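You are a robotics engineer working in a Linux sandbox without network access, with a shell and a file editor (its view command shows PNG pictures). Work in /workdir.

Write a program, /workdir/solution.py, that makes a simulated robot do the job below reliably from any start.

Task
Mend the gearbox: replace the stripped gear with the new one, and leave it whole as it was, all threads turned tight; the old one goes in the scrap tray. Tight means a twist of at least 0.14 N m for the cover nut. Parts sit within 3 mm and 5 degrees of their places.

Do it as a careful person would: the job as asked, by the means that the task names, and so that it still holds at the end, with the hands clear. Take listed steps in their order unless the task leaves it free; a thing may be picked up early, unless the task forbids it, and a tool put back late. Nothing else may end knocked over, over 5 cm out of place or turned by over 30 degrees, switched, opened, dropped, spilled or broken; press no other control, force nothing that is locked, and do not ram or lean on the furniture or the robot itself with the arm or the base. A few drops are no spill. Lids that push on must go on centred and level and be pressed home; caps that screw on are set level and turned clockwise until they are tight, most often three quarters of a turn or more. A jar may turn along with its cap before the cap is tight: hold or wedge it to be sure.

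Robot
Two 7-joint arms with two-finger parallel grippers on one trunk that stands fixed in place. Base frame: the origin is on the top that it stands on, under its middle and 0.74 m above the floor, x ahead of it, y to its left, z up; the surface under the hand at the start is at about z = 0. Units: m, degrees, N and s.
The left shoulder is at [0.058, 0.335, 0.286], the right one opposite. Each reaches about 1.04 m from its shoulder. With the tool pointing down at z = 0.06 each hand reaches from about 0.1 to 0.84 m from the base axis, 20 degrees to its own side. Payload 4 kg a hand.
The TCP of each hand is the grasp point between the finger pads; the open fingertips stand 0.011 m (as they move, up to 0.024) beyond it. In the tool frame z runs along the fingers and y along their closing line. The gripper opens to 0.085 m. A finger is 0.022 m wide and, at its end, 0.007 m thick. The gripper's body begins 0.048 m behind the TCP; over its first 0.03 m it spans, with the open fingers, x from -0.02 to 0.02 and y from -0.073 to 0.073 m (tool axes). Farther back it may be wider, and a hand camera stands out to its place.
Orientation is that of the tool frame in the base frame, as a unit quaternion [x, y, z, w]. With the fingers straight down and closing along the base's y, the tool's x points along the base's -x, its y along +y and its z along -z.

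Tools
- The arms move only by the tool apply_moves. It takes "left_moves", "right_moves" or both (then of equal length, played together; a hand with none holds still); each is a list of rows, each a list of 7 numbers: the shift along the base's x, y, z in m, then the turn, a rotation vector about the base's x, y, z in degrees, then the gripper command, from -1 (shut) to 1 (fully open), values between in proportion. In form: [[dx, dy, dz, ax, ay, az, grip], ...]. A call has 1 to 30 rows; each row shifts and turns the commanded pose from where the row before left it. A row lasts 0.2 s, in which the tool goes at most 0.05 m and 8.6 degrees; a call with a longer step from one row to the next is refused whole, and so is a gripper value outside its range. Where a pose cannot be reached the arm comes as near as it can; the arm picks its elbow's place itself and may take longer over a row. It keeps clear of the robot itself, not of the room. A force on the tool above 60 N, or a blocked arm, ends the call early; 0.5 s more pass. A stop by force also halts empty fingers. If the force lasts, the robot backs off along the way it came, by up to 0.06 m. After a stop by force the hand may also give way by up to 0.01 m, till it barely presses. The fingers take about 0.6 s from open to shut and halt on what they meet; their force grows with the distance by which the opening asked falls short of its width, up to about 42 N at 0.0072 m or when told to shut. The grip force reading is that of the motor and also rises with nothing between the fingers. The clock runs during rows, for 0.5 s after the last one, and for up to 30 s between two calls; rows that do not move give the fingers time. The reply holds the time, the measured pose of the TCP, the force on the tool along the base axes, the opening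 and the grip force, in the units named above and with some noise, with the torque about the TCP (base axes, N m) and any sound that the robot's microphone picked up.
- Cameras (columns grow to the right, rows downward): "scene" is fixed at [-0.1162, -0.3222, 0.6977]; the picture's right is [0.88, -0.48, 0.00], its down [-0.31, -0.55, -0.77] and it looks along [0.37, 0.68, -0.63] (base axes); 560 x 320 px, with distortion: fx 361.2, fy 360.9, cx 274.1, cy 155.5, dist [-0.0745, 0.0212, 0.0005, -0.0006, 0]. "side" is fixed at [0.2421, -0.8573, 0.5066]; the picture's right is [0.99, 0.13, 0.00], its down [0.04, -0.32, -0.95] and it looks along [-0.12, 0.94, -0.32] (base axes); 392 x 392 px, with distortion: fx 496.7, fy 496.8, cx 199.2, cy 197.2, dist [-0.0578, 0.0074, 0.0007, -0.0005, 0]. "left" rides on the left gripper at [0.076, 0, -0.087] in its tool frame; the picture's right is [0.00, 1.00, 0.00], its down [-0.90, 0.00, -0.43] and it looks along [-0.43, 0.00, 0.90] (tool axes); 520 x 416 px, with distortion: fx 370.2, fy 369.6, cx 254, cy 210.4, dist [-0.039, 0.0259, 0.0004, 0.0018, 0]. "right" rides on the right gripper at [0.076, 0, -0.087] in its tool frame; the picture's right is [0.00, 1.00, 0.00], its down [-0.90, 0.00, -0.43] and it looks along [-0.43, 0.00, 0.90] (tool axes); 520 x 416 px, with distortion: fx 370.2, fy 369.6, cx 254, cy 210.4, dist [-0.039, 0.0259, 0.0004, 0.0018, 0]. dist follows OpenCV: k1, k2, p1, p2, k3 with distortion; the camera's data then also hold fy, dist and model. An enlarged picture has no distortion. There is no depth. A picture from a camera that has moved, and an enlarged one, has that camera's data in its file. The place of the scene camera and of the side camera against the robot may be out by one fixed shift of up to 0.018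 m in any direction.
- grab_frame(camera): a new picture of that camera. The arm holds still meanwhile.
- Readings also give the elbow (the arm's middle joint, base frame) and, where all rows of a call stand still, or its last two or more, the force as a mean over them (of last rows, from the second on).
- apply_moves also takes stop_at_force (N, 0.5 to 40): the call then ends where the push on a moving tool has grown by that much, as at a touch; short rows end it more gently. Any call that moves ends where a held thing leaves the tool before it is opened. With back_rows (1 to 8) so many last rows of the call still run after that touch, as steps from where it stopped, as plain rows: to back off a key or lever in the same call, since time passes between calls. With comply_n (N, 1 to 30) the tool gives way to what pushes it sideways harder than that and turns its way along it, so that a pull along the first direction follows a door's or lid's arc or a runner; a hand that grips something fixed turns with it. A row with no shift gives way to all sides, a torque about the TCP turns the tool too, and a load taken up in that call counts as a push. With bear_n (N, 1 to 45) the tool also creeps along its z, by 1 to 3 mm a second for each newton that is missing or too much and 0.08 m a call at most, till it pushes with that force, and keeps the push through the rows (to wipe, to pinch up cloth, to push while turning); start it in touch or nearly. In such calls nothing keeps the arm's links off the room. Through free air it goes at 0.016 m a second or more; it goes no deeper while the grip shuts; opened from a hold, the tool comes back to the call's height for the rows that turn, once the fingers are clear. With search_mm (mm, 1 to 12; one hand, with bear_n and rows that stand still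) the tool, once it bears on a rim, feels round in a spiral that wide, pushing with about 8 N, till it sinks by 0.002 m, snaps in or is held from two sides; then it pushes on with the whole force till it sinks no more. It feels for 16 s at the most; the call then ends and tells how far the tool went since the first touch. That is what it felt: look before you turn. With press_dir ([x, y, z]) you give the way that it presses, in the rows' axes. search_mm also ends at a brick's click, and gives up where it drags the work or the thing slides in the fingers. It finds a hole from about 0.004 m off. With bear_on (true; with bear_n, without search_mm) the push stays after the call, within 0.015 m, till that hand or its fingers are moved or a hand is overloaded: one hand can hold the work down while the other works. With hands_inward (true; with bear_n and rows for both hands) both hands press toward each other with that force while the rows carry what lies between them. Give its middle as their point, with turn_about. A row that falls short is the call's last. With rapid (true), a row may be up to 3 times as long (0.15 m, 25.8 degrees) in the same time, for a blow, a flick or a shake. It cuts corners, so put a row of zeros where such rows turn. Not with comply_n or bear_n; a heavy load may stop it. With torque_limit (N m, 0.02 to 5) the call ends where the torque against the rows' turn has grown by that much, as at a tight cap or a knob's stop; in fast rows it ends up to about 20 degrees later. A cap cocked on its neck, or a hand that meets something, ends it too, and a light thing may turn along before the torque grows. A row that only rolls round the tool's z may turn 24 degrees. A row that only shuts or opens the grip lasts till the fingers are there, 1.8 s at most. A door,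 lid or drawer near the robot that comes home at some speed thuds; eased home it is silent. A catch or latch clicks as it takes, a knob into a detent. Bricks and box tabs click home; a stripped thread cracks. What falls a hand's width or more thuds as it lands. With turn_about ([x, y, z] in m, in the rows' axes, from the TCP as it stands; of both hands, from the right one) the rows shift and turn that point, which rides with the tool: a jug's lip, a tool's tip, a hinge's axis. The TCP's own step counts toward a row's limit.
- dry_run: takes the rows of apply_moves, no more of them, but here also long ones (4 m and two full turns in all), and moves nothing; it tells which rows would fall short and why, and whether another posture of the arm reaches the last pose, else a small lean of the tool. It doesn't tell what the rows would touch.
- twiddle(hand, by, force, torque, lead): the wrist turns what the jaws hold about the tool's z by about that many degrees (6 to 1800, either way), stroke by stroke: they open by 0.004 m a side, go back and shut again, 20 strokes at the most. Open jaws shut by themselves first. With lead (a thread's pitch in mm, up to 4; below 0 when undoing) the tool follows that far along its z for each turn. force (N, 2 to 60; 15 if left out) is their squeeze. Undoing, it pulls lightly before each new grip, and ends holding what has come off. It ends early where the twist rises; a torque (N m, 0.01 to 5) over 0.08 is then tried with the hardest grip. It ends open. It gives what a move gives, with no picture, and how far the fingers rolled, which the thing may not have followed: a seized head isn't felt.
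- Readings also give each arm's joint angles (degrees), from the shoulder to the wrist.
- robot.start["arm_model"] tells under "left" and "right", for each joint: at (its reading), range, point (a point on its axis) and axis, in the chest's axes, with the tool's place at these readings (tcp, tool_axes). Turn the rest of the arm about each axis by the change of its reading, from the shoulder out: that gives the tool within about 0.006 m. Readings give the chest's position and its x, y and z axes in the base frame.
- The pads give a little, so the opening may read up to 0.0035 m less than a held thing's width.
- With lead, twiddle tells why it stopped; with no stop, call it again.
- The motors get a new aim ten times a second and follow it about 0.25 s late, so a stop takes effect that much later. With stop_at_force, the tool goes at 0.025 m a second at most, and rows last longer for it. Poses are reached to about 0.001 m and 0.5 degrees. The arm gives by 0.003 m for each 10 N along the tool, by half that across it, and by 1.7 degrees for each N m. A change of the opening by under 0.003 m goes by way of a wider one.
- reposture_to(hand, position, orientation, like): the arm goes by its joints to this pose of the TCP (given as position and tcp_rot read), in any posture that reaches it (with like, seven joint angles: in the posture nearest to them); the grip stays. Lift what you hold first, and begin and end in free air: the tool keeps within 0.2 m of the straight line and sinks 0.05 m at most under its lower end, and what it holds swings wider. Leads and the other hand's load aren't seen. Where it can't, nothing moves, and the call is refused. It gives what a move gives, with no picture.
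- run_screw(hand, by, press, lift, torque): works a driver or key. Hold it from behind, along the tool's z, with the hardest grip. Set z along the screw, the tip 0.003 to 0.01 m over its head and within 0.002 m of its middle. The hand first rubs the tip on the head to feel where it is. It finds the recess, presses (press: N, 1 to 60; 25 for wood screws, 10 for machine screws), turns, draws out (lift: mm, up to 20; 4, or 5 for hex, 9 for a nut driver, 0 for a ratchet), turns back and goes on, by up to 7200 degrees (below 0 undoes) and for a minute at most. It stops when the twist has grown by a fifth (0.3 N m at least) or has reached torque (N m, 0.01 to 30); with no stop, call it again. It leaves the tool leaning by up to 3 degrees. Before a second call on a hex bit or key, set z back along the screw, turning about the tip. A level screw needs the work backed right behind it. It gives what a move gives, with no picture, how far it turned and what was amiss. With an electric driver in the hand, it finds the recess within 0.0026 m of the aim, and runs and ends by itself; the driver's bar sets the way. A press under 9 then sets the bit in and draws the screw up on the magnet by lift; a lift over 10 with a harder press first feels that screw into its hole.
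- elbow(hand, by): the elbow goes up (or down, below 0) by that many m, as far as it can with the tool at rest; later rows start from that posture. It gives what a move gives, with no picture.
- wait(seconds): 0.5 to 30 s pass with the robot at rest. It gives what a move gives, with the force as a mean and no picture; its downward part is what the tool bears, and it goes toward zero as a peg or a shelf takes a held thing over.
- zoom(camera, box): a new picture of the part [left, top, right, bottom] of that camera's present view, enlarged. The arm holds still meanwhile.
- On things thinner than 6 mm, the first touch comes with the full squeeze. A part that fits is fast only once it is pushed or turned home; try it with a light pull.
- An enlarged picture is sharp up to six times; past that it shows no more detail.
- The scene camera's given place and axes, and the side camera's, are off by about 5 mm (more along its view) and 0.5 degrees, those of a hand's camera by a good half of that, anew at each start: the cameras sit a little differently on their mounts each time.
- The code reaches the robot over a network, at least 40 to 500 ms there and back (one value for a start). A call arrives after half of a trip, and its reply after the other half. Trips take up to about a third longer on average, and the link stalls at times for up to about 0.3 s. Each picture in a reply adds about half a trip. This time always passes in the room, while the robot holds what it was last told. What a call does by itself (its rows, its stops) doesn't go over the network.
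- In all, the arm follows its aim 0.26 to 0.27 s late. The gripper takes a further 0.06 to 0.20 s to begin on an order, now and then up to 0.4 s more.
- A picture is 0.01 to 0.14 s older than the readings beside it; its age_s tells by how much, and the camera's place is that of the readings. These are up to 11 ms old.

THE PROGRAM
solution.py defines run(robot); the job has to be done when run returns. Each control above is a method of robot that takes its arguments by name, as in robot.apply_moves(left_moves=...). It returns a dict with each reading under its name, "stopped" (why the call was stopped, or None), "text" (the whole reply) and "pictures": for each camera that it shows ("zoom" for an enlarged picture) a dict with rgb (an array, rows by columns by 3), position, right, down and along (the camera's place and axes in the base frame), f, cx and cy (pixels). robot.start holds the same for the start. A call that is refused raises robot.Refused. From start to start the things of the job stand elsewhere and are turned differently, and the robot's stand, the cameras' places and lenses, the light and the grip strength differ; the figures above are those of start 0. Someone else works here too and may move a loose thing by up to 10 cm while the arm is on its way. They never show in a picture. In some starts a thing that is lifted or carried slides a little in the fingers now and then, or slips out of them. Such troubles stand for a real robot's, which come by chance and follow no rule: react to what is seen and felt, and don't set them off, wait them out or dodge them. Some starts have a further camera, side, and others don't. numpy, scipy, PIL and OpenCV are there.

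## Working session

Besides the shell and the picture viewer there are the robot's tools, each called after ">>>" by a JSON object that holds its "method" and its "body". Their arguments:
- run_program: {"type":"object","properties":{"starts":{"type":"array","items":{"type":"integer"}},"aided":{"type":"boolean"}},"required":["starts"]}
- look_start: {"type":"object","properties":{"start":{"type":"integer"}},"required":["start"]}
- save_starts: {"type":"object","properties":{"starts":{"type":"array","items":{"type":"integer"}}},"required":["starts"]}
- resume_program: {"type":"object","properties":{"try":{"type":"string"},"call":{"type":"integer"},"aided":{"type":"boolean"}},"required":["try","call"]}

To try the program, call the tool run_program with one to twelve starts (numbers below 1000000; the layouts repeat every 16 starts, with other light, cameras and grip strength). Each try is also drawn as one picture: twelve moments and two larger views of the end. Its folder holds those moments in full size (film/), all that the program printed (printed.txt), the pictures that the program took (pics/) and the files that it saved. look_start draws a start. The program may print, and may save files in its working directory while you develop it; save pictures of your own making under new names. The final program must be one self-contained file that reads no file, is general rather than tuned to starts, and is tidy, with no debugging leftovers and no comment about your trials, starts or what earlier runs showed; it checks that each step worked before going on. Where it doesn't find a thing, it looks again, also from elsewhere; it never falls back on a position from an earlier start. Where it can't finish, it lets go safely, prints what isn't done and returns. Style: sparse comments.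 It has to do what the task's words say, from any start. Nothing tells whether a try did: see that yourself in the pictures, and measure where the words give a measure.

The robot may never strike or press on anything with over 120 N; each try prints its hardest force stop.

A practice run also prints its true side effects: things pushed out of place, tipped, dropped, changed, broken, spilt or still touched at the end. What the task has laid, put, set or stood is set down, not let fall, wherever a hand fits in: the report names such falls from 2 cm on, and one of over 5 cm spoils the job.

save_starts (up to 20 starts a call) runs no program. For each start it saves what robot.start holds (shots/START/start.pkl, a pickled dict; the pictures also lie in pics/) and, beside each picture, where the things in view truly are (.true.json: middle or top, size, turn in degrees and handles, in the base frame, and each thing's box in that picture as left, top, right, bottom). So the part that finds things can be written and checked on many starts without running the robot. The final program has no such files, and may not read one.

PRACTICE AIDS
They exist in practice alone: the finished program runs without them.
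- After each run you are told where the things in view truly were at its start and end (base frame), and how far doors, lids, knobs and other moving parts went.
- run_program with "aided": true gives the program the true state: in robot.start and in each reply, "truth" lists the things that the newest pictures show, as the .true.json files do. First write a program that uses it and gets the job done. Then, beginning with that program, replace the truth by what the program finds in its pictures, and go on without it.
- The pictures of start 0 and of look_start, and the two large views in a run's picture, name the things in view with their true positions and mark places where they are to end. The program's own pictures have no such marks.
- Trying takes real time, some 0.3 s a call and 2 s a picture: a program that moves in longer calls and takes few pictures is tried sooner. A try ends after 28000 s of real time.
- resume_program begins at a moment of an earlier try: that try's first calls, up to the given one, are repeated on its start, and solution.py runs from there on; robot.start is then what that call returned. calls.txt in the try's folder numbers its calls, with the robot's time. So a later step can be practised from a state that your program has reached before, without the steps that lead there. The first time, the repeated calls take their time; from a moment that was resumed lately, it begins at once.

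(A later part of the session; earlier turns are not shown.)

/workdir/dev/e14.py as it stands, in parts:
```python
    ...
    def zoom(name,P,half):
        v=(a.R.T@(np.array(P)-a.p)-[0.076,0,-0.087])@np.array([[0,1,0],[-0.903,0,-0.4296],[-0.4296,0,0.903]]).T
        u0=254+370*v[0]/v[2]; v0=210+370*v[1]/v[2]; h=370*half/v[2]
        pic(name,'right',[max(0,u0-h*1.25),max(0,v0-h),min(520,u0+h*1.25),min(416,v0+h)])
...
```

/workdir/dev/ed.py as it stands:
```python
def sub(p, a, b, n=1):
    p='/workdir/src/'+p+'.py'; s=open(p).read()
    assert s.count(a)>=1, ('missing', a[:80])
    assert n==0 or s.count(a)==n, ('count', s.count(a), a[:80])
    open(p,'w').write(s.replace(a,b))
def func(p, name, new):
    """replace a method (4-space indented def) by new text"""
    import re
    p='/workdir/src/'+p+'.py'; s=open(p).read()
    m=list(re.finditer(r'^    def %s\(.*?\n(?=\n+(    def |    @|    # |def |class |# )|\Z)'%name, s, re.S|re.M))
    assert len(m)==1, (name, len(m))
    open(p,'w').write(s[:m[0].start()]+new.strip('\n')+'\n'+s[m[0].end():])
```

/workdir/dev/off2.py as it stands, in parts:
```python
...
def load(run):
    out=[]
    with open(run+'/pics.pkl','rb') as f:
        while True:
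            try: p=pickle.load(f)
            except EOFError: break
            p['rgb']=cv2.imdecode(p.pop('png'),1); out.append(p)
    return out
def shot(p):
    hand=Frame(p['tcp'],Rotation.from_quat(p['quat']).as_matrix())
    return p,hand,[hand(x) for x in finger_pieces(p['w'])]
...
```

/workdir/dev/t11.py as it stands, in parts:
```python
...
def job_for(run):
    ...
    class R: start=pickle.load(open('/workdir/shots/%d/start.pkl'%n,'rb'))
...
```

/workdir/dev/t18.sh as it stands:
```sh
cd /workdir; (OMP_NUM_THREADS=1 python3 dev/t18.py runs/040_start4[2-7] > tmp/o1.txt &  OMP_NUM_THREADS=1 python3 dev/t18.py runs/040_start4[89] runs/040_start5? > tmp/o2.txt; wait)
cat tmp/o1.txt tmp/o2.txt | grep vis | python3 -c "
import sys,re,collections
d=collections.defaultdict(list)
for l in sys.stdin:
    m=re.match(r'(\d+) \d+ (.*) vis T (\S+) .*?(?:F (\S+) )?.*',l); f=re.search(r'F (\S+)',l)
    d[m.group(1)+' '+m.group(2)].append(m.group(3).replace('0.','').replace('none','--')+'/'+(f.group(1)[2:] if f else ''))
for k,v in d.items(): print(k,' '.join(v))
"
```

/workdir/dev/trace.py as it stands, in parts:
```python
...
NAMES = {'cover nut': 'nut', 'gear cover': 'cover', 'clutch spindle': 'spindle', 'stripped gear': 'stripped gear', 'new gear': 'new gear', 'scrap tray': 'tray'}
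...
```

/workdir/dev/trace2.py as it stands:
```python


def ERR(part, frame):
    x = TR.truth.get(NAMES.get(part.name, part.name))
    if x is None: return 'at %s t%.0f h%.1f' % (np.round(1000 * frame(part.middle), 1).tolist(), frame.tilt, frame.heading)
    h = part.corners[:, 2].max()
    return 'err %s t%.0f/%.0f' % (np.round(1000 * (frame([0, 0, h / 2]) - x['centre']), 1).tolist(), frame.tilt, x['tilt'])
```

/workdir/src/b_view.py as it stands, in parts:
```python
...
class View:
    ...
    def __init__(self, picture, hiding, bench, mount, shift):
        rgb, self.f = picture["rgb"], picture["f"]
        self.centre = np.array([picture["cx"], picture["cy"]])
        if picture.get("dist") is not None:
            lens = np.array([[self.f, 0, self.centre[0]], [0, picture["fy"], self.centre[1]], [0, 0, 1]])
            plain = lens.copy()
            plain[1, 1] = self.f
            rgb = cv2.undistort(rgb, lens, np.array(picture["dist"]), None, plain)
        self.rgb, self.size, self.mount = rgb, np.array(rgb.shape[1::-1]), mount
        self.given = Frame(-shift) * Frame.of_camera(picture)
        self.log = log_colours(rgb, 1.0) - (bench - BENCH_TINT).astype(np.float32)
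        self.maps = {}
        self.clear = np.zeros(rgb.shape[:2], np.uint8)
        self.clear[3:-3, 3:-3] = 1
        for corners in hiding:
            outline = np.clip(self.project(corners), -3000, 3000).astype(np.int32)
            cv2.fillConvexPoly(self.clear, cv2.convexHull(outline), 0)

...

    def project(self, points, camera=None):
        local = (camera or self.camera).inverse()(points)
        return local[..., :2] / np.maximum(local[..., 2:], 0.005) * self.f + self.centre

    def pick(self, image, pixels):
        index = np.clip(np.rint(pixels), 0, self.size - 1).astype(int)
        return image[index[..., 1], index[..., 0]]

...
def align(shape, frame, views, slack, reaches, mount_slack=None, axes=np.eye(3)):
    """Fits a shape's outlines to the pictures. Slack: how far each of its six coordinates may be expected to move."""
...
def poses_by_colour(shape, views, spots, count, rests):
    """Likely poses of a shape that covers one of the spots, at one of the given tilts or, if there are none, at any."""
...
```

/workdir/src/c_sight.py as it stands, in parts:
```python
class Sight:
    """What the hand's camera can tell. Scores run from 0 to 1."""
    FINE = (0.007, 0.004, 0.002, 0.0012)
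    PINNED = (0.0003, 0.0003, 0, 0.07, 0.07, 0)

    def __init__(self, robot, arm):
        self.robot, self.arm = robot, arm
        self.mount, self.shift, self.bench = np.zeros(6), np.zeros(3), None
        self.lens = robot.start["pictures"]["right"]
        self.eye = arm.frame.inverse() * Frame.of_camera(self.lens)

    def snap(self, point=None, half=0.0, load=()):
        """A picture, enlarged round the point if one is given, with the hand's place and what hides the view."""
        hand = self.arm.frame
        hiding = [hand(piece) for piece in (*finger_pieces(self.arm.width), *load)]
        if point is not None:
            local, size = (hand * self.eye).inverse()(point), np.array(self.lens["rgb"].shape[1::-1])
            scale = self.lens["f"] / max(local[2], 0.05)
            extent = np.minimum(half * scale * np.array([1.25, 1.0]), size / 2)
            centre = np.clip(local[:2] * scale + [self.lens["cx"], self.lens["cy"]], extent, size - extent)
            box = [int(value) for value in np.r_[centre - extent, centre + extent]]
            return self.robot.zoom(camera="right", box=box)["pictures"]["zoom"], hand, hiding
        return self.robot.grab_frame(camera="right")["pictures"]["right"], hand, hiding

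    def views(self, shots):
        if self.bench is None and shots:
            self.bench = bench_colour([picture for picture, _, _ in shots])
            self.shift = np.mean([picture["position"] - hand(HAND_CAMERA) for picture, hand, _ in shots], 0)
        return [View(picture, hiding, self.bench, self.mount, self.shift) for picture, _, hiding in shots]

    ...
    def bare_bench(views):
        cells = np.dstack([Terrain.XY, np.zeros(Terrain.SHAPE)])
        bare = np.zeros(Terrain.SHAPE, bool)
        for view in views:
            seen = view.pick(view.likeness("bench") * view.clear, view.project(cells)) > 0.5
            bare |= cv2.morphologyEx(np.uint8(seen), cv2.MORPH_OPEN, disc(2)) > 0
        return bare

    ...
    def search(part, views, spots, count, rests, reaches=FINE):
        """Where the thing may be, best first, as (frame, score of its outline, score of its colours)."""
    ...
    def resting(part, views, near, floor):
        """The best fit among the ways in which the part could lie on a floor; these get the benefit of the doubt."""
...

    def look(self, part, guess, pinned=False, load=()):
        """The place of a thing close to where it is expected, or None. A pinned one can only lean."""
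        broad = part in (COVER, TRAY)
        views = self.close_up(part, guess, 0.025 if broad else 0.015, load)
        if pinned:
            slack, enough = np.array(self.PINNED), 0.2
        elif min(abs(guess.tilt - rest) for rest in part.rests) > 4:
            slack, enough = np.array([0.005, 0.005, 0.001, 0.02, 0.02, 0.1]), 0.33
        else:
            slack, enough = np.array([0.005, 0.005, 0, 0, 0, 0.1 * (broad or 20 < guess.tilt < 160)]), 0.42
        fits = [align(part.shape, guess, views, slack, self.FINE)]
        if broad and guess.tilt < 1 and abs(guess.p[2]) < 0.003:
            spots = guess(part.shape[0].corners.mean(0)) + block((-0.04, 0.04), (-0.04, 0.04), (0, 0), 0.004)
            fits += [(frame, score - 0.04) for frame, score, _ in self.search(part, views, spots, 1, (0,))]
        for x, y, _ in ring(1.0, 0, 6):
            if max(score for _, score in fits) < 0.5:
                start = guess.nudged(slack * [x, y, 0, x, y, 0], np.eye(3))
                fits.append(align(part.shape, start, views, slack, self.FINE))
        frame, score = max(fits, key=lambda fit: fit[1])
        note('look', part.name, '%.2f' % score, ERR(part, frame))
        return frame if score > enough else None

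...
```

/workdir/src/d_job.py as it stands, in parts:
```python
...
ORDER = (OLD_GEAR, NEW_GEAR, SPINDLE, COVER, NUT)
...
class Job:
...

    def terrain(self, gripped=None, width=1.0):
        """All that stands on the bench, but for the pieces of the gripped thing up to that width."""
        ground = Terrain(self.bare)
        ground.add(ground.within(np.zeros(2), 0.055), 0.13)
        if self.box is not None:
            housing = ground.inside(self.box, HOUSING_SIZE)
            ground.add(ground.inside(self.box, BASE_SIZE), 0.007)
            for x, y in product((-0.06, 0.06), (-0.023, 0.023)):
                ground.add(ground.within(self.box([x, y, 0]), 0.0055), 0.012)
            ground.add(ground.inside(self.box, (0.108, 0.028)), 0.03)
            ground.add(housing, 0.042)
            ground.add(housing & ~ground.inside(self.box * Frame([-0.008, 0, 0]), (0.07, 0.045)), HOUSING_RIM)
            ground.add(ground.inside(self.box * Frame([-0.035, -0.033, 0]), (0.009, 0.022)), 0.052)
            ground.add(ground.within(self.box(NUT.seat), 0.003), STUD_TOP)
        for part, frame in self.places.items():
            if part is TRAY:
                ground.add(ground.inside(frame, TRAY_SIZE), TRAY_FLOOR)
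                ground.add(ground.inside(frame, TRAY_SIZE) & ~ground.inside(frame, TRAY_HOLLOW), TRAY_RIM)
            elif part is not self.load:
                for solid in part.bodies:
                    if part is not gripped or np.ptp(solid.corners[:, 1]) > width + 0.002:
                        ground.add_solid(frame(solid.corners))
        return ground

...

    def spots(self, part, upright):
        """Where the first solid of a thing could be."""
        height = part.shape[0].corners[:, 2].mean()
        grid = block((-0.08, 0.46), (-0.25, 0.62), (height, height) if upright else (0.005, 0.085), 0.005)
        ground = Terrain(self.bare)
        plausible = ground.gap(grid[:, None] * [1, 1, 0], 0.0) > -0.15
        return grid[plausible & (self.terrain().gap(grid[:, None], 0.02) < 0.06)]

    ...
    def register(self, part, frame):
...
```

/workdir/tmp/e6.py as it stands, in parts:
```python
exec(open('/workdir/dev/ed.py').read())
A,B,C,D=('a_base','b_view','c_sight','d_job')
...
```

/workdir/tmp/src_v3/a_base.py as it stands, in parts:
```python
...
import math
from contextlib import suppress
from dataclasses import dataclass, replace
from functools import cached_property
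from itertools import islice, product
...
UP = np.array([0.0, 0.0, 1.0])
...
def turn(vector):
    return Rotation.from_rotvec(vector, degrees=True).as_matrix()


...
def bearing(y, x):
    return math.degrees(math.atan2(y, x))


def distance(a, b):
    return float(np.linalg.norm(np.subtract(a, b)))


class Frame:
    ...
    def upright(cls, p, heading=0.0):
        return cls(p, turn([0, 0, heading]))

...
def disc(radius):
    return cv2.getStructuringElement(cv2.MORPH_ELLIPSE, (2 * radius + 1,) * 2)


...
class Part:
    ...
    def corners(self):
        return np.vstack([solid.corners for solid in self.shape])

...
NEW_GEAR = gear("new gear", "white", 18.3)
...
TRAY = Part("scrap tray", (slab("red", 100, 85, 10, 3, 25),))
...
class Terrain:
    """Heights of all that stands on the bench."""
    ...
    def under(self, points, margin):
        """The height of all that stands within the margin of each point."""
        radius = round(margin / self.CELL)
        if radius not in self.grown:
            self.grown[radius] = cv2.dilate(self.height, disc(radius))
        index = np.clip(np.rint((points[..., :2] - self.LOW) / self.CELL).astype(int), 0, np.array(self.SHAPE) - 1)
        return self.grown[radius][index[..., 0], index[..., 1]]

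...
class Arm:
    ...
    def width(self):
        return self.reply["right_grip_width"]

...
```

View /workdir/tmp/a.png

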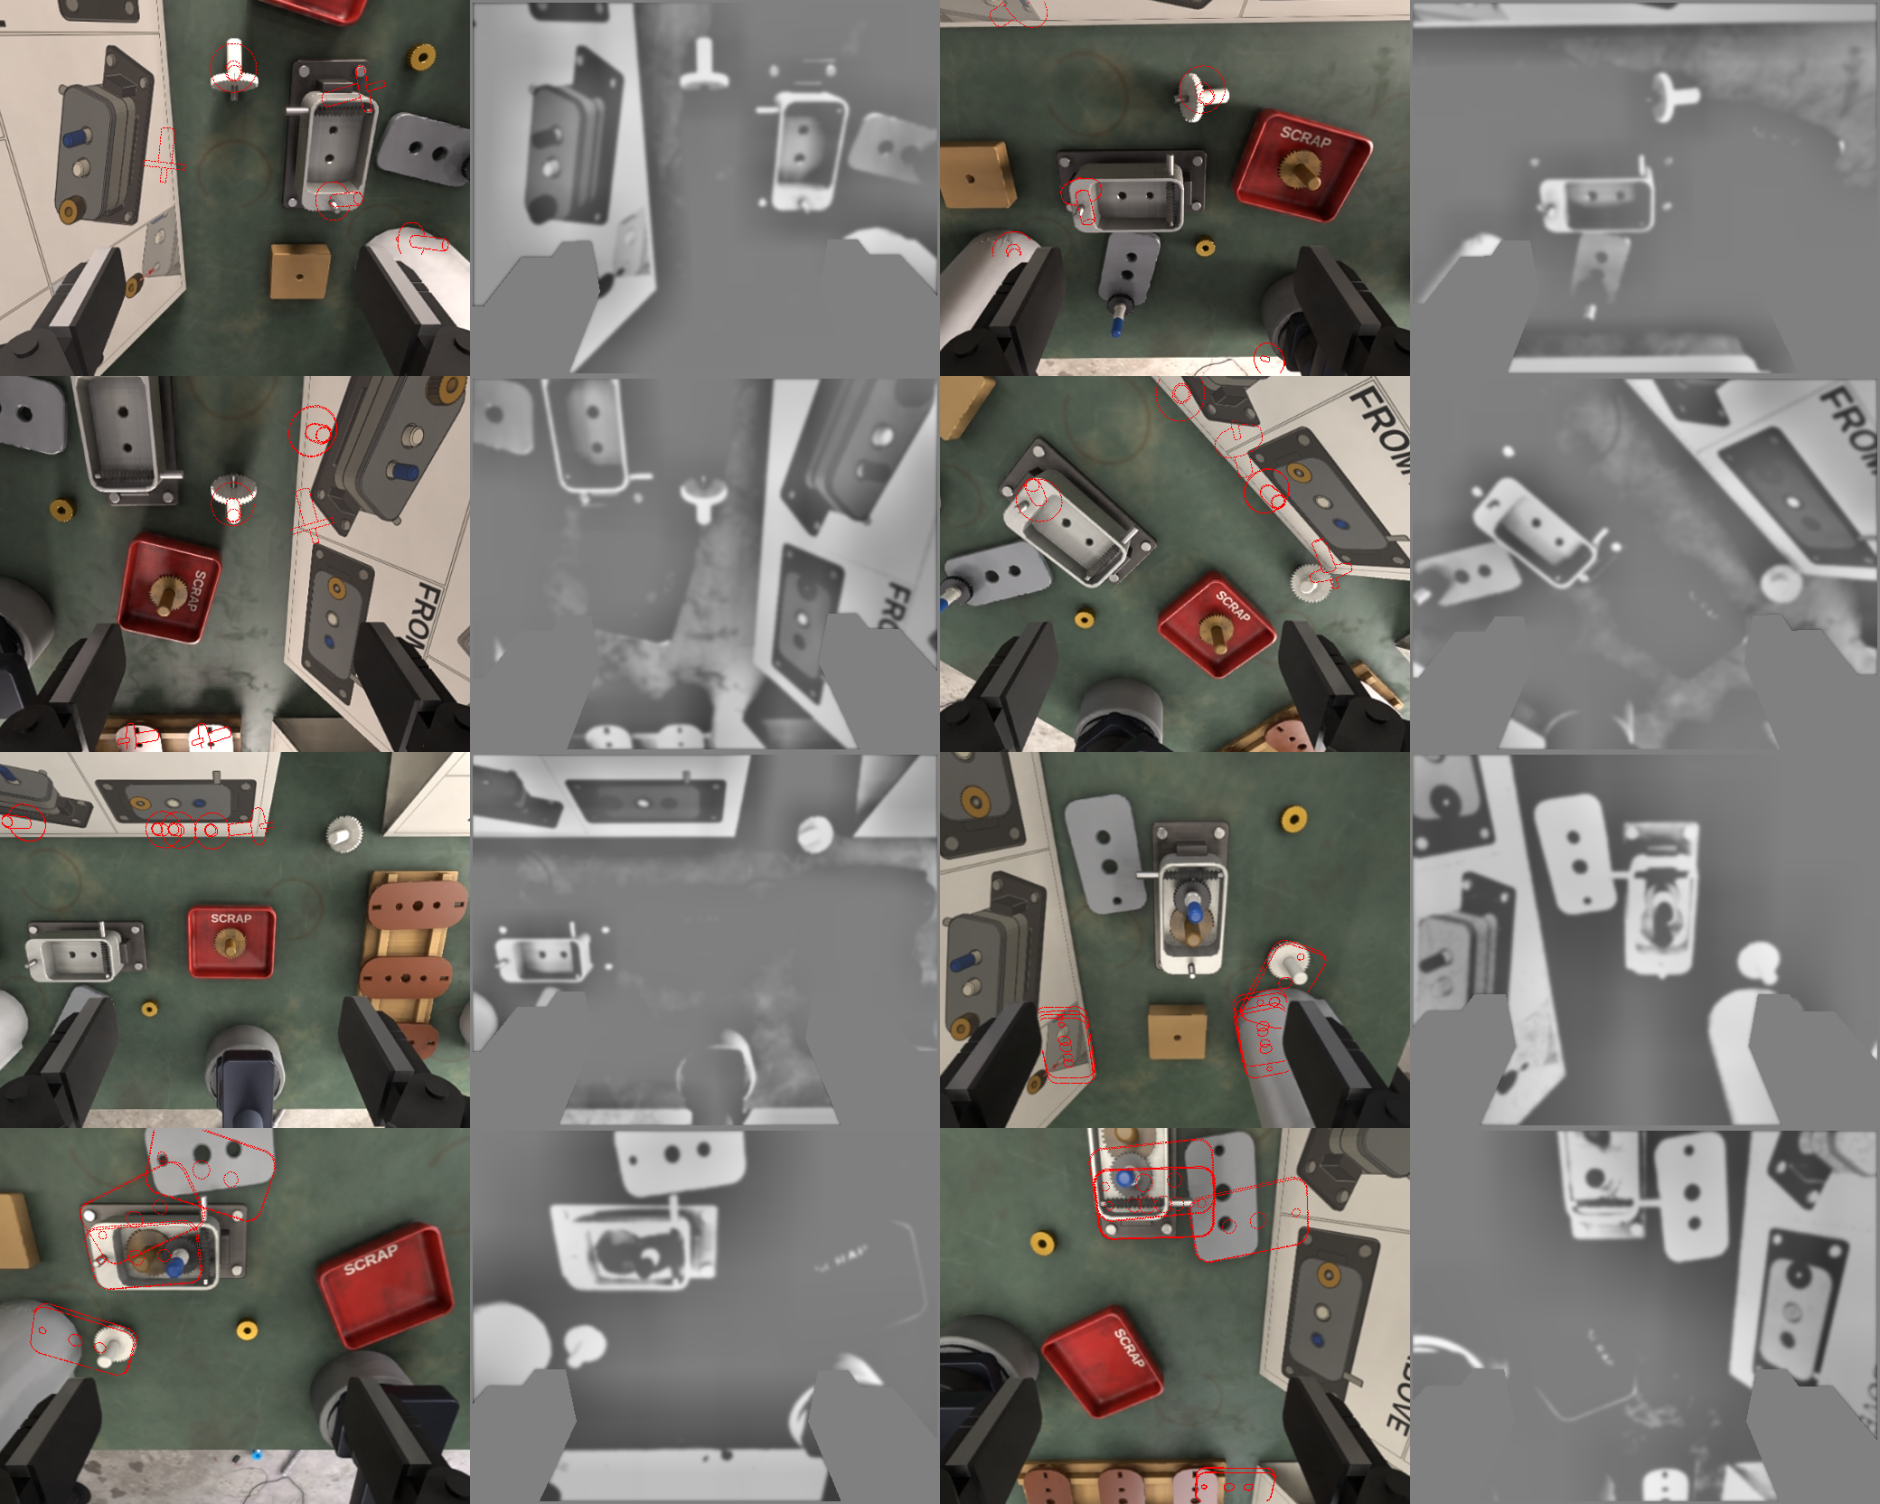

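```bash
cd /workdir; python3 - <<'E'
import pickle
p=None
with open('runs/040_start44/pics.pkl','rb') as f:
    for i in range(12):
        p=pickle.load(f)
print([k for k in p if k not in ('png','truth')], p.get('age_s'))
E
cat > /tmp/e.py <<'E'
exec(open('/workdir/dev/ed.py').read())
sub('a_base',"from contextlib import suppress\n","from contextlib import suppress\nfrom copy import copy\n")
# views
sub('b_view','''    def project(self, points, camera=None):''','''    def over(self, ground):
        """The same view, with all that stands on that ground blanked out."""
        camera, view = self.camera, copy(self)
        rays = np.dstack([(np.indices(self.size).T - self.centre) / self.f, np.ones(self.clear.shape)]) @ camera.R.T
        rays /= np.minimum(rays[..., 2:], -0.05)
        view.maps, view.clear = {}, self.clear.copy()
        for z in (0.005, 0.02, 0.035, 0.05):
            view.clear &= ground.under(camera.p + (z - camera.p[2]) * rays, 0) < z
        return view

    def project(self, points, camera=None):''')
sub('b_view',"rgb, self.f = picture[\"rgb\"], picture[\"f\"]","rgb, self.f, self.time = picture[\"rgb\"], picture[\"f\"], picture[\"time\"]")
sub('c_sight','''            return self.robot.zoom(camera="right", box=box)["pictures"]["zoom"], hand, hiding
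        return self.robot.grab_frame(camera="right")["pictures"]["right"], hand, hiding
''','''            reply = self.robot.zoom(camera="right", box=box)
        else:
            reply = self.robot.grab_frame(camera="right")
        self.arm.time = reply["time_s"]
        return {**reply["pictures"]["right" if point is None else "zoom"], "time": reply["time_s"]}, hand, hiding
''')
sub('c_sight','''    def look(self, part, guess''','''    def lying(self, part, view, spots):
        """The place and score of a thing that rests on the open bench, from one view."""
        found = self.search(part, [view], spots, 3, part.rests, self.COARSE)
        fits = [fit for frame, score, colour in found[:2] if colour > 0.15
                for fit in ((frame, score), self.resting(part, [view], frame, 0.0))]
        return max(fits, key=lambda fit: fit[1], default=(None, 0.0))

    def look(self, part, guess''')
sub('c_sight','''    FINE = (0.007, 0.004, 0.002, 0.0012)
''','''    COARSE, FINE = (0.008, 0.005, 0.003), (0.007, 0.004, 0.002, 0.0012)
''')
sub('d_job','''    def terrain(self, gripped=None, width=1.0):
        """All that stands on the bench, but for the pieces of the gripped thing up to that width."""
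        ground = Terrain(self.bare)''','''    def terrain(self, gripped=None, width=1.0, bare=None):
        """All that stands on the bench, but for the pieces of the gripped thing up to that width."""
        ground = Terrain(self.bare if bare is None else bare)''')
sub('d_job','''    def spots(self, part, upright):''','''    def on_bench(self, part, view):
        """The view without all that is known to be something else. Small unknown patches may be the thing itself."""
        bare = cv2.morphologyEx(np.uint8(self.bare), cv2.MORPH_CLOSE, disc(15)) > 0
        return view.over(self.terrain(part, bare=bare))

    def spots(self, part, upright):''')
E
python3 /tmp/e.py; sed -i "s/p\['rgb'\]=cv2.imdecode(p.pop('png'),1); out/p['rgb']=cv2.imdecode(p.pop('png'),1); p.setdefault('time',0); out/" dev/off2.py
cat > dev/t18.py <<'E'
exec(open('/workdir/dev/t11.py').read().rsplit("\nif __name__",1)[0])
PARTS={p.name:p for p in ORDER+(TRAY,)}
def know(job,tr,part):
    job.places={TRAY:job.places[TRAY]}
    for q in ORDER:
        x=tr.get(NAMES.get(q.name,q.name)); h=q.corners[:,2].max()
        if x and q is not part and x['tilt']<8: job.register(q,Frame.upright(np.array(x['centre'])-h/2*UP,x['yaw']+180))
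if __name__=='__main__':
  for run in sys.argv[1:]:
    job,_=job_for(run); pics=load(run); s=job.sight; k={}
    for p in pics:
        if not p['tag'].startswith(('around','tour')) or p['n']<60: continue
        if p['tag'].startswith('around'): name=p['tag'][7:]
        part=PARTS[name]; x=p['truth'].get(NAMES.get(name,name)); c=np.array(x['centre'])
        k[name]=k.get(name,0)+1
        if k[name]>9: continue
        know(job,p['truth'],part)
        v=s.views([shot(p)]); u=v[0].project(c); job.bare|=s.bare_bench(v)
        vis=bool((u>15).all() and (u<v[0].size-15).all() and v[0].pick(v[0].clear,u))
        t=time.time(); f,sc=s.lying(part,job.on_bench(part,v[0]),job.spots(part,True)); t=time.time()-t
        ok=f is not None and distance(f(part.middle),c)<0.016
        print(run[-2:],p['n'],name,'t%d z%.0f'%(x['tilt'],1000*c[2]),'vis' if vis else '---','T %.2f F 0.00'%sc if ok else 'T none F %.2f'%sc,'%.1fs'%t,flush=True)
E
bash dev/t18.sh;  cat tmp/o1.txt tmp/o2.txt | grep -- '---' | grep -v "F 0.[012]"; cat tmp/o?.txt | awk '{print $NF}' | sort -n | awk '{a[NR]=$1} END {print a[1], a[int(NR/2)], a[NR]}'
```

```text
['position', 'right', 'down', 'along', 'f', 'cx', 'cy', 'fy', 'dist', 'model', 'age_s', 'n', 'tag', 'cam', 'tcp', 'quat', 'w'] 0.078
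42 nut t90 z10 62/00 60/00 65/00 59/00 64/00 61/00 59/00 64/00 64/00
42 new gear t37 z20 49/00 48/00 49/00
43 nut t0 z75 --/00 --/00 --/00
43 new gear t37 z20 43/00 43/00 --/23 --/14
44 nut t180 z7 78/00 81/00 78/00
44 nut t90 z10 58/00 68/00 66/00
44 new gear t37 z20 55/00 44/00
45 cover t0 z4 67/00 64/00 65/00 66/00 66/00 54/00 61/00 57/00 55/00
45 new gear t37 z20 --/42 36/00 --/37 --/31
46 cover t0 z4 61/00 63/00 62/00 55/00 57/00 54/00 57/00 64/00 62/00
47 new gear t37 z20 66/00 70/00 --/17 52/00 36/00 --/17
48 new gear t112 z14 --/54 36/00 40/00 55/00 29/00 59/00 27/00 54/00 --/58
49 stripped gear t0 z24 48/00 50/00 50/00
49 new gear t112 z14 59/00 58/00 50/00 60/00 --/49
49 new gear t37 z20 53/00 54/00
50 spindle t0 z30 54/00 56/00 53/00
50 new gear t37 z20 52/00 49/00
52 cover t34 z20 45/00 49/00 40/00
52 cover t0 z4 66/00 66/00 67/00 66/00 64/00 64/00
52 new gear t37 z20 47/00 52/00 --/15
53 nut t0 z75 --/00 --/49 --/36
53 new gear t112 z14 42/00 53/00 55/00 38/00 38/00 --/51 53/00 28/00 --/42
43 372 new gear t37 z20 --- T none F 0.31 3.1s
44 380 new gear t37 z20 --- T none F 0.35 1.9s
44 383 new gear t37 z20 --- T none F 0.33 2.4s
44 389 new gear t37 z20 --- T none F 0.34 1.6s
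44 426 new gear t37 z20 --- T none F 0.32 2.6s
44 432 new gear t37 z20 --- T none F 0.41 2.8s
45 415 new gear t37 z20 --- T none F 0.36 3.0s
45 418 new gear t37 z20 --- T none F 0.30 2.2s
47 284 new gear t37 z20 --- T none F 0.42 2.3s
49 262 new gear t112 z14 --- T none F 0.53 2.9s
50 234 new gear t37 z20 --- T none F 0.40 2.5s
50 275 new gear t37 z20 --- T none F 0.31 1.7s
50 284 new gear t37 z20 --- T none F 0.53 2.7s
52 436 new gear t37 z20 --- T none F 0.32 1.5s
52 442 new gear t37 z20 --- T none F 0.35 2.5s
52 445 new gear t37 z20 --- T none F 0.46 1.9s
52 481 new gear t37 z20 --- T none F 0.38 2.4s
0.8s 2.1s 3.5s
```

```bash
cd /workdir; cat > dev/t20.py <<'E'
exec(open('/workdir/dev/t18.py').read().rsplit("\nif __name__",1)[0])
def resting(part, views, near, floor, anchor, reaches, ray=False):
    fits={}; first = bearing(near.R[1, 2], near.R[0, 2])
    for rest in part.rests:
        for heading in range(0, 360, 45 if rest % 180 else 360):
            R = turn([0, 0, first + heading]) @ turn([0, rest, 0])
            z=floor - (part.corners @ R[2]).min(initial=0); a=near(anchor)
            if ray:
                d=a-views[0].camera.p; a=a+d*(z+(R@anchor)[2]-a[2])/d[2]
            start = Frame([*(a - R @ anchor)[:2], z], R)
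            fits[rest,heading] = align(part.shape, start, views, [0.01, 0.01, 0.0007, 0.01, 0.01, 0.3], reaches)
    return max(fits.values(),key=lambda f:f[1])
part=NEW_GEAR; name='new gear'; A=part.shape[0].corners.mean(0); M=np.array([0,0,0.022])
for run in sys.argv[1:]:
    job,_=job_for(run); pics=load(run); s=job.sight; k=0
    for p in pics:
        if not p['tag'].startswith(('around','tour')) or p['n']<60: continue
        if p['tag'].startswith('around'): nm=p['tag'][7:]
        if nm!=name: continue
        x=p['truth'][name]; c=np.array(x['centre']); know(job,p['truth'],part)
        v=s.views([shot(p)]); u=v[0].project(c); job.bare|=s.bare_bench(v)
        if not ((u>15).all() and (u<v[0].size-15).all() and v[0].pick(v[0].clear,u)): continue
        k+=1
        if k>8: break
        found=list(poses_by_colour(part.shape,[job.on_bench(part,v[0])],job.spots(part,True),3,part.rests))
        found.sort(key=lambda f:-f[1]); r=[i for i,f in enumerate(found) if distance(f[0](part.middle),c)<0.025]
        out='%s %d t%d rank %s %s '%(run[-2:],p['n'],x['tilt'],r[:1],np.round([f[1] for f in found],2))
        if r:
            near=found[r[0]][0]
            for args in ((A,Sight.FINE),(M,Sight.FINE),(M,Sight.FINE,True),(M,(0.012,0.006,0.003,0.0015),True)):
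                f,sc=resting(part,v,near,0,*args); out+=' | %.2f t%.0f e%.0f'%(sc,f.tilt,1000*distance(f(part.middle),c))
        print(out,flush=True)
E
(OMP_NUM_THREADS=1 python3 dev/t20.py runs/040_start4[23458] > tmp/o1.txt &  OMP_NUM_THREADS=1 python3 dev/t20.py runs/040_start4[79] runs/040_start5[023] > tmp/o2.txt; wait); cat tmp/o1.txt tmp/o2.txt
```

```text
42 322 t37 rank [0] [0.43 0.43 0.38]  | 0.47 t37 e2 | 0.47 t37 e2 | 0.47 t37 e2 | 0.47 t37 e2
42 333 t37 rank [0] [0.48 0.42 0.41]  | 0.44 t37 e2 | 0.44 t37 e2 | 0.44 t37 e2 | 0.44 t37 e2
42 336 t37 rank [0] [0.44 0.2  0.11]  | 0.47 t37 e1 | 0.47 t37 e1 | 0.47 t37 e1 | 0.47 t37 e1
43 281 t37 rank [0] [0.38 0.18 0.16]  | 0.36 t37 e1 | 0.36 t37 e1 | 0.36 t37 e1 | 0.36 t37 e1
43 284 t37 rank [0] [0.31 0.28 0.22]  | 0.32 t112 e10 | 0.23 t0 e5 | 0.18 t112 e7 | 0.31 t112 e10
43 408 t37 rank [0] [0.27 0.22 0.19]  | 0.26 t112 e8 | 0.16 t37 e22 | 0.16 t37 e22 | 0.16 t37 e16
43 411 t37 rank [] [0.29 0.28 0.28] 
43 454 t37 rank [0] [0.35 0.35 0.17]  | 0.25 t37 e3 | 0.25 t37 e3 | 0.25 t37 e3 | 0.25 t37 e3
43 457 t37 rank [] [0.36 0.36 0.35] 
43 460 t37 rank [0] [0.31 0.24 0.24]  | 0.34 t112 e11 | 0.34 t112 e11 | 0.34 t112 e11 | 0.34 t112 e11
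43 463 t37 rank [] [0.18 0.17 0.15] 
44 297 t37 rank [0] [0.54 0.54 0.54]  | 0.51 t112 e10 | 0.51 t112 e10 | 0.51 t112 e10 | 0.51 t112 e10
44 300 t37 rank [0] [0.41 0.41 0.09]  | 0.41 t112 e9 | 0.41 t112 e9 | 0.41 t0 e5 | 0.41 t0 e5
45 372 t37 rank [0] [0.39 0.25 0.25]  | 0.32 t37 e3 | 0.32 t37 e3 | 0.32 t37 e3 | 0.31 t37 e3
45 375 t37 rank [0] [0.41 0.41 0.22]  | 0.33 t112 e10 | 0.33 t112 e10 | 0.33 t112 e10 | 0.33 t112 e10
45 412 t37 rank [0] [0.46 0.27 0.22]  | 0.43 t37 e2 | 0.43 t37 e2 | 0.43 t37 e2 | 0.42 t37 e2
45 421 t37 rank [2] [0.28 0.25 0.24]  | 0.12 t37 e13 | 0.14 t112 e14 | 0.14 t112 e14 | 0.22 t112 e9
45 467 t37 rank [0] [0.43 0.43 0.26]  | 0.45 t37 e2 | 0.45 t37 e2 | 0.45 t37 e2 | 0.45 t37 e2
45 502 t37 rank [0] [0.42 0.42 0.25]  | 0.36 t37 e2 | 0.36 t37 e2 | 0.36 t37 e2 | 0.36 t37 e2
45 511 t37 rank [] [0.29 0.27 0.26] 
48 214 t112 rank [0] [0.33 0.33 0.1 ]  | 0.51 t37 e21 | 0.57 t113 e1 | 0.57 t113 e1 | 0.56 t113 e1
48 217 t112 rank [0] [0.42 0.42 0.17]  | 0.33 t37 e8 | 0.51 t112 e1 | 0.51 t112 e1 | 0.50 t112 e1
48 263 t112 rank [0] [0.41 0.39 0.36]  | 0.55 t112 e1 | 0.55 t112 e1 | 0.55 t112 e1 | 0.55 t112 e1
48 266 t112 rank [0] [0.39 0.24 0.23]  | 0.52 t112 e1 | 0.52 t112 e1 | 0.52 t112 e1 | 0.52 t112 e1
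48 269 t112 rank [0] [0.4  0.34 0.34]  | 0.27 t0 e12 | 0.48 t112 e1 | 0.40 t37 e7 | 0.47 t112 e1
48 305 t112 rank [0] [0.5  0.24 0.24]  | 0.55 t112 e1 | 0.55 t112 e1 | 0.55 t112 e1 | 0.55 t112 e1
48 308 t112 rank [0] [0.39 0.35 0.35]  | 0.39 t37 e7 | 0.41 t112 e1 | 0.41 t112 e1 | 0.41 t112 e1
48 311 t112 rank [0] [0.42 0.29 0.29]  | 0.50 t112 e2 | 0.50 t112 e2 | 0.50 t112 e2 | 0.50 t112 e2
47 216 t37 rank [0] [0.31 0.28 0.27]  | 0.24 t37 e3 | 0.24 t37 e3 | 0.24 t37 e3 | 0.24 t37 e3
47 219 t37 rank [0] [0.31 0.31 0.3 ]  | 0.26 t37 e1 | 0.26 t37 e1 | 0.26 t37 e1 | 0.26 t37 e1
47 242 t37 rank [] [0.35 0.35 0.35] 
47 245 t37 rank [0] [0.31 0.3  0.29]  | 0.23 t37 e1 | 0.23 t37 e1 | 0.23 t37 e1 | 0.24 t37 e1
47 248 t37 rank [0] [0.34 0.32 0.19]  | 0.23 t37 e2 | 0.23 t37 e2 | 0.23 t37 e2 | 0.23 t37 e2
47 287 t37 rank [] [0.37 0.37 0.37] 
47 290 t37 rank [1] [0.35 0.33 0.3 ]  | 0.18 t37 e9 | 0.18 t37 e9 | 0.18 t37 e9 | 0.23 t37 e2
47 331 t37 rank [] [0.35 0.35 0.35] 
49 271 t112 rank [0] [0.48 0.48 0.47]  | 0.56 t112 e1 | 0.56 t112 e1 | 0.56 t112 e1 | 0.56 t112 e1
49 371 t112 rank [0] [0.49 0.44 0.2 ]  | 0.55 t112 e1 | 0.55 t112 e1 | 0.55 t112 e1 | 0.54 t112 e1
49 374 t112 rank [0] [0.36 0.36 0.27]  | 0.47 t112 e1 | 0.47 t112 e1 | 0.47 t112 e1 | 0.47 t112 e1
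49 401 t112 rank [0] [0.5  0.5  0.17]  | 0.57 t112 e1 | 0.57 t112 e1 | 0.57 t112 e1 | 0.57 t112 e1
49 497 t112 rank [0] [0.48 0.28 0.28]  | 0.43 t112 e1 | 0.43 t112 e1 | 0.43 t112 e1 | 0.43 t112 e1
49 574 t37 rank [0] [0.44 0.44 0.26]  | 0.50 t37 e1 | 0.50 t37 e1 | 0.50 t37 e1 | 0.50 t37 e1
49 577 t37 rank [0] [0.48 0.47 0.13]  | 0.51 t37 e1 | 0.51 t37 e1 | 0.51 t37 e1 | 0.51 t37 e1
49 580 t37 rank [0] [0.41 0.34 0.34]  | 0.48 t37 e1 | 0.48 t37 e1 | 0.48 t37 e1 | 0.48 t37 e1
50 231 t37 rank [0] [0.49 0.49 0.13]  | 0.49 t37 e2 | 0.49 t37 e2 | 0.49 t37 e2 | 0.48 t37 e2
50 237 t37 rank [0] [0.47 0.32 0.32]  | 0.46 t37 e2 | 0.46 t37 e2 | 0.46 t37 e2 | 0.46 t37 e2
52 338 t37 rank [0] [0.48 0.48 0.33]  | 0.44 t37 e1 | 0.44 t37 e1 | 0.44 t37 e1 | 0.44 t37 e1
52 341 t37 rank [0] [0.47 0.33 0.33]  | 0.49 t37 e2 | 0.49 t37 e2 | 0.49 t37 e2 | 0.49 t37 e2
52 484 t37 rank [] [0.36 0.36 0.3 ] 
52 487 t37 rank [] [0.35 0.35 0.3 ] 
53 320 t112 rank [0] [0.4  0.31 0.31]  | 0.39 t37 e7 | 0.47 t112 e1 | 0.47 t112 e1 | 0.46 t112 e1
53 323 t112 rank [0] [0.43 0.43 0.18]  | 0.50 t112 e1 | 0.50 t112 e1 | 0.50 t112 e1 | 0.49 t112 e1
53 326 t112 rank [0] [0.43 0.31 0.31]  | 0.35 t37 e8 | 0.52 t112 e1 | 0.52 t112 e1 | 0.51 t112 e1
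53 375 t112 rank [0] [0.43 0.43 0.43]  | 0.35 t37 e8 | 0.52 t112 e1 | 0.52 t112 e1 | 0.51 t112 e1
53 378 t112 rank [0] [0.4  0.33 0.32]  | 0.35 t37 e7 | 0.49 t112 e1 | 0.49 t112 e1 | 0.49 t112 e1
53 381 t112 rank [0] [0.41 0.25 0.24]  | 0.23 t0 e11 | 0.44 t112 e1 | 0.39 t37 e7 | 0.44 t112 e1
53 416 t112 rank [0] [0.5  0.24 0.15]  | 0.50 t112 e1 | 0.50 t112 e1 | 0.50 t112 e1 | 0.49 t112 e1
53 419 t112 rank [0] [0.39 0.34 0.14]  | 0.31 t37 e7 | 0.39 t112 e1 | 0.40 t112 e1 | 0.39 t112 e1
```

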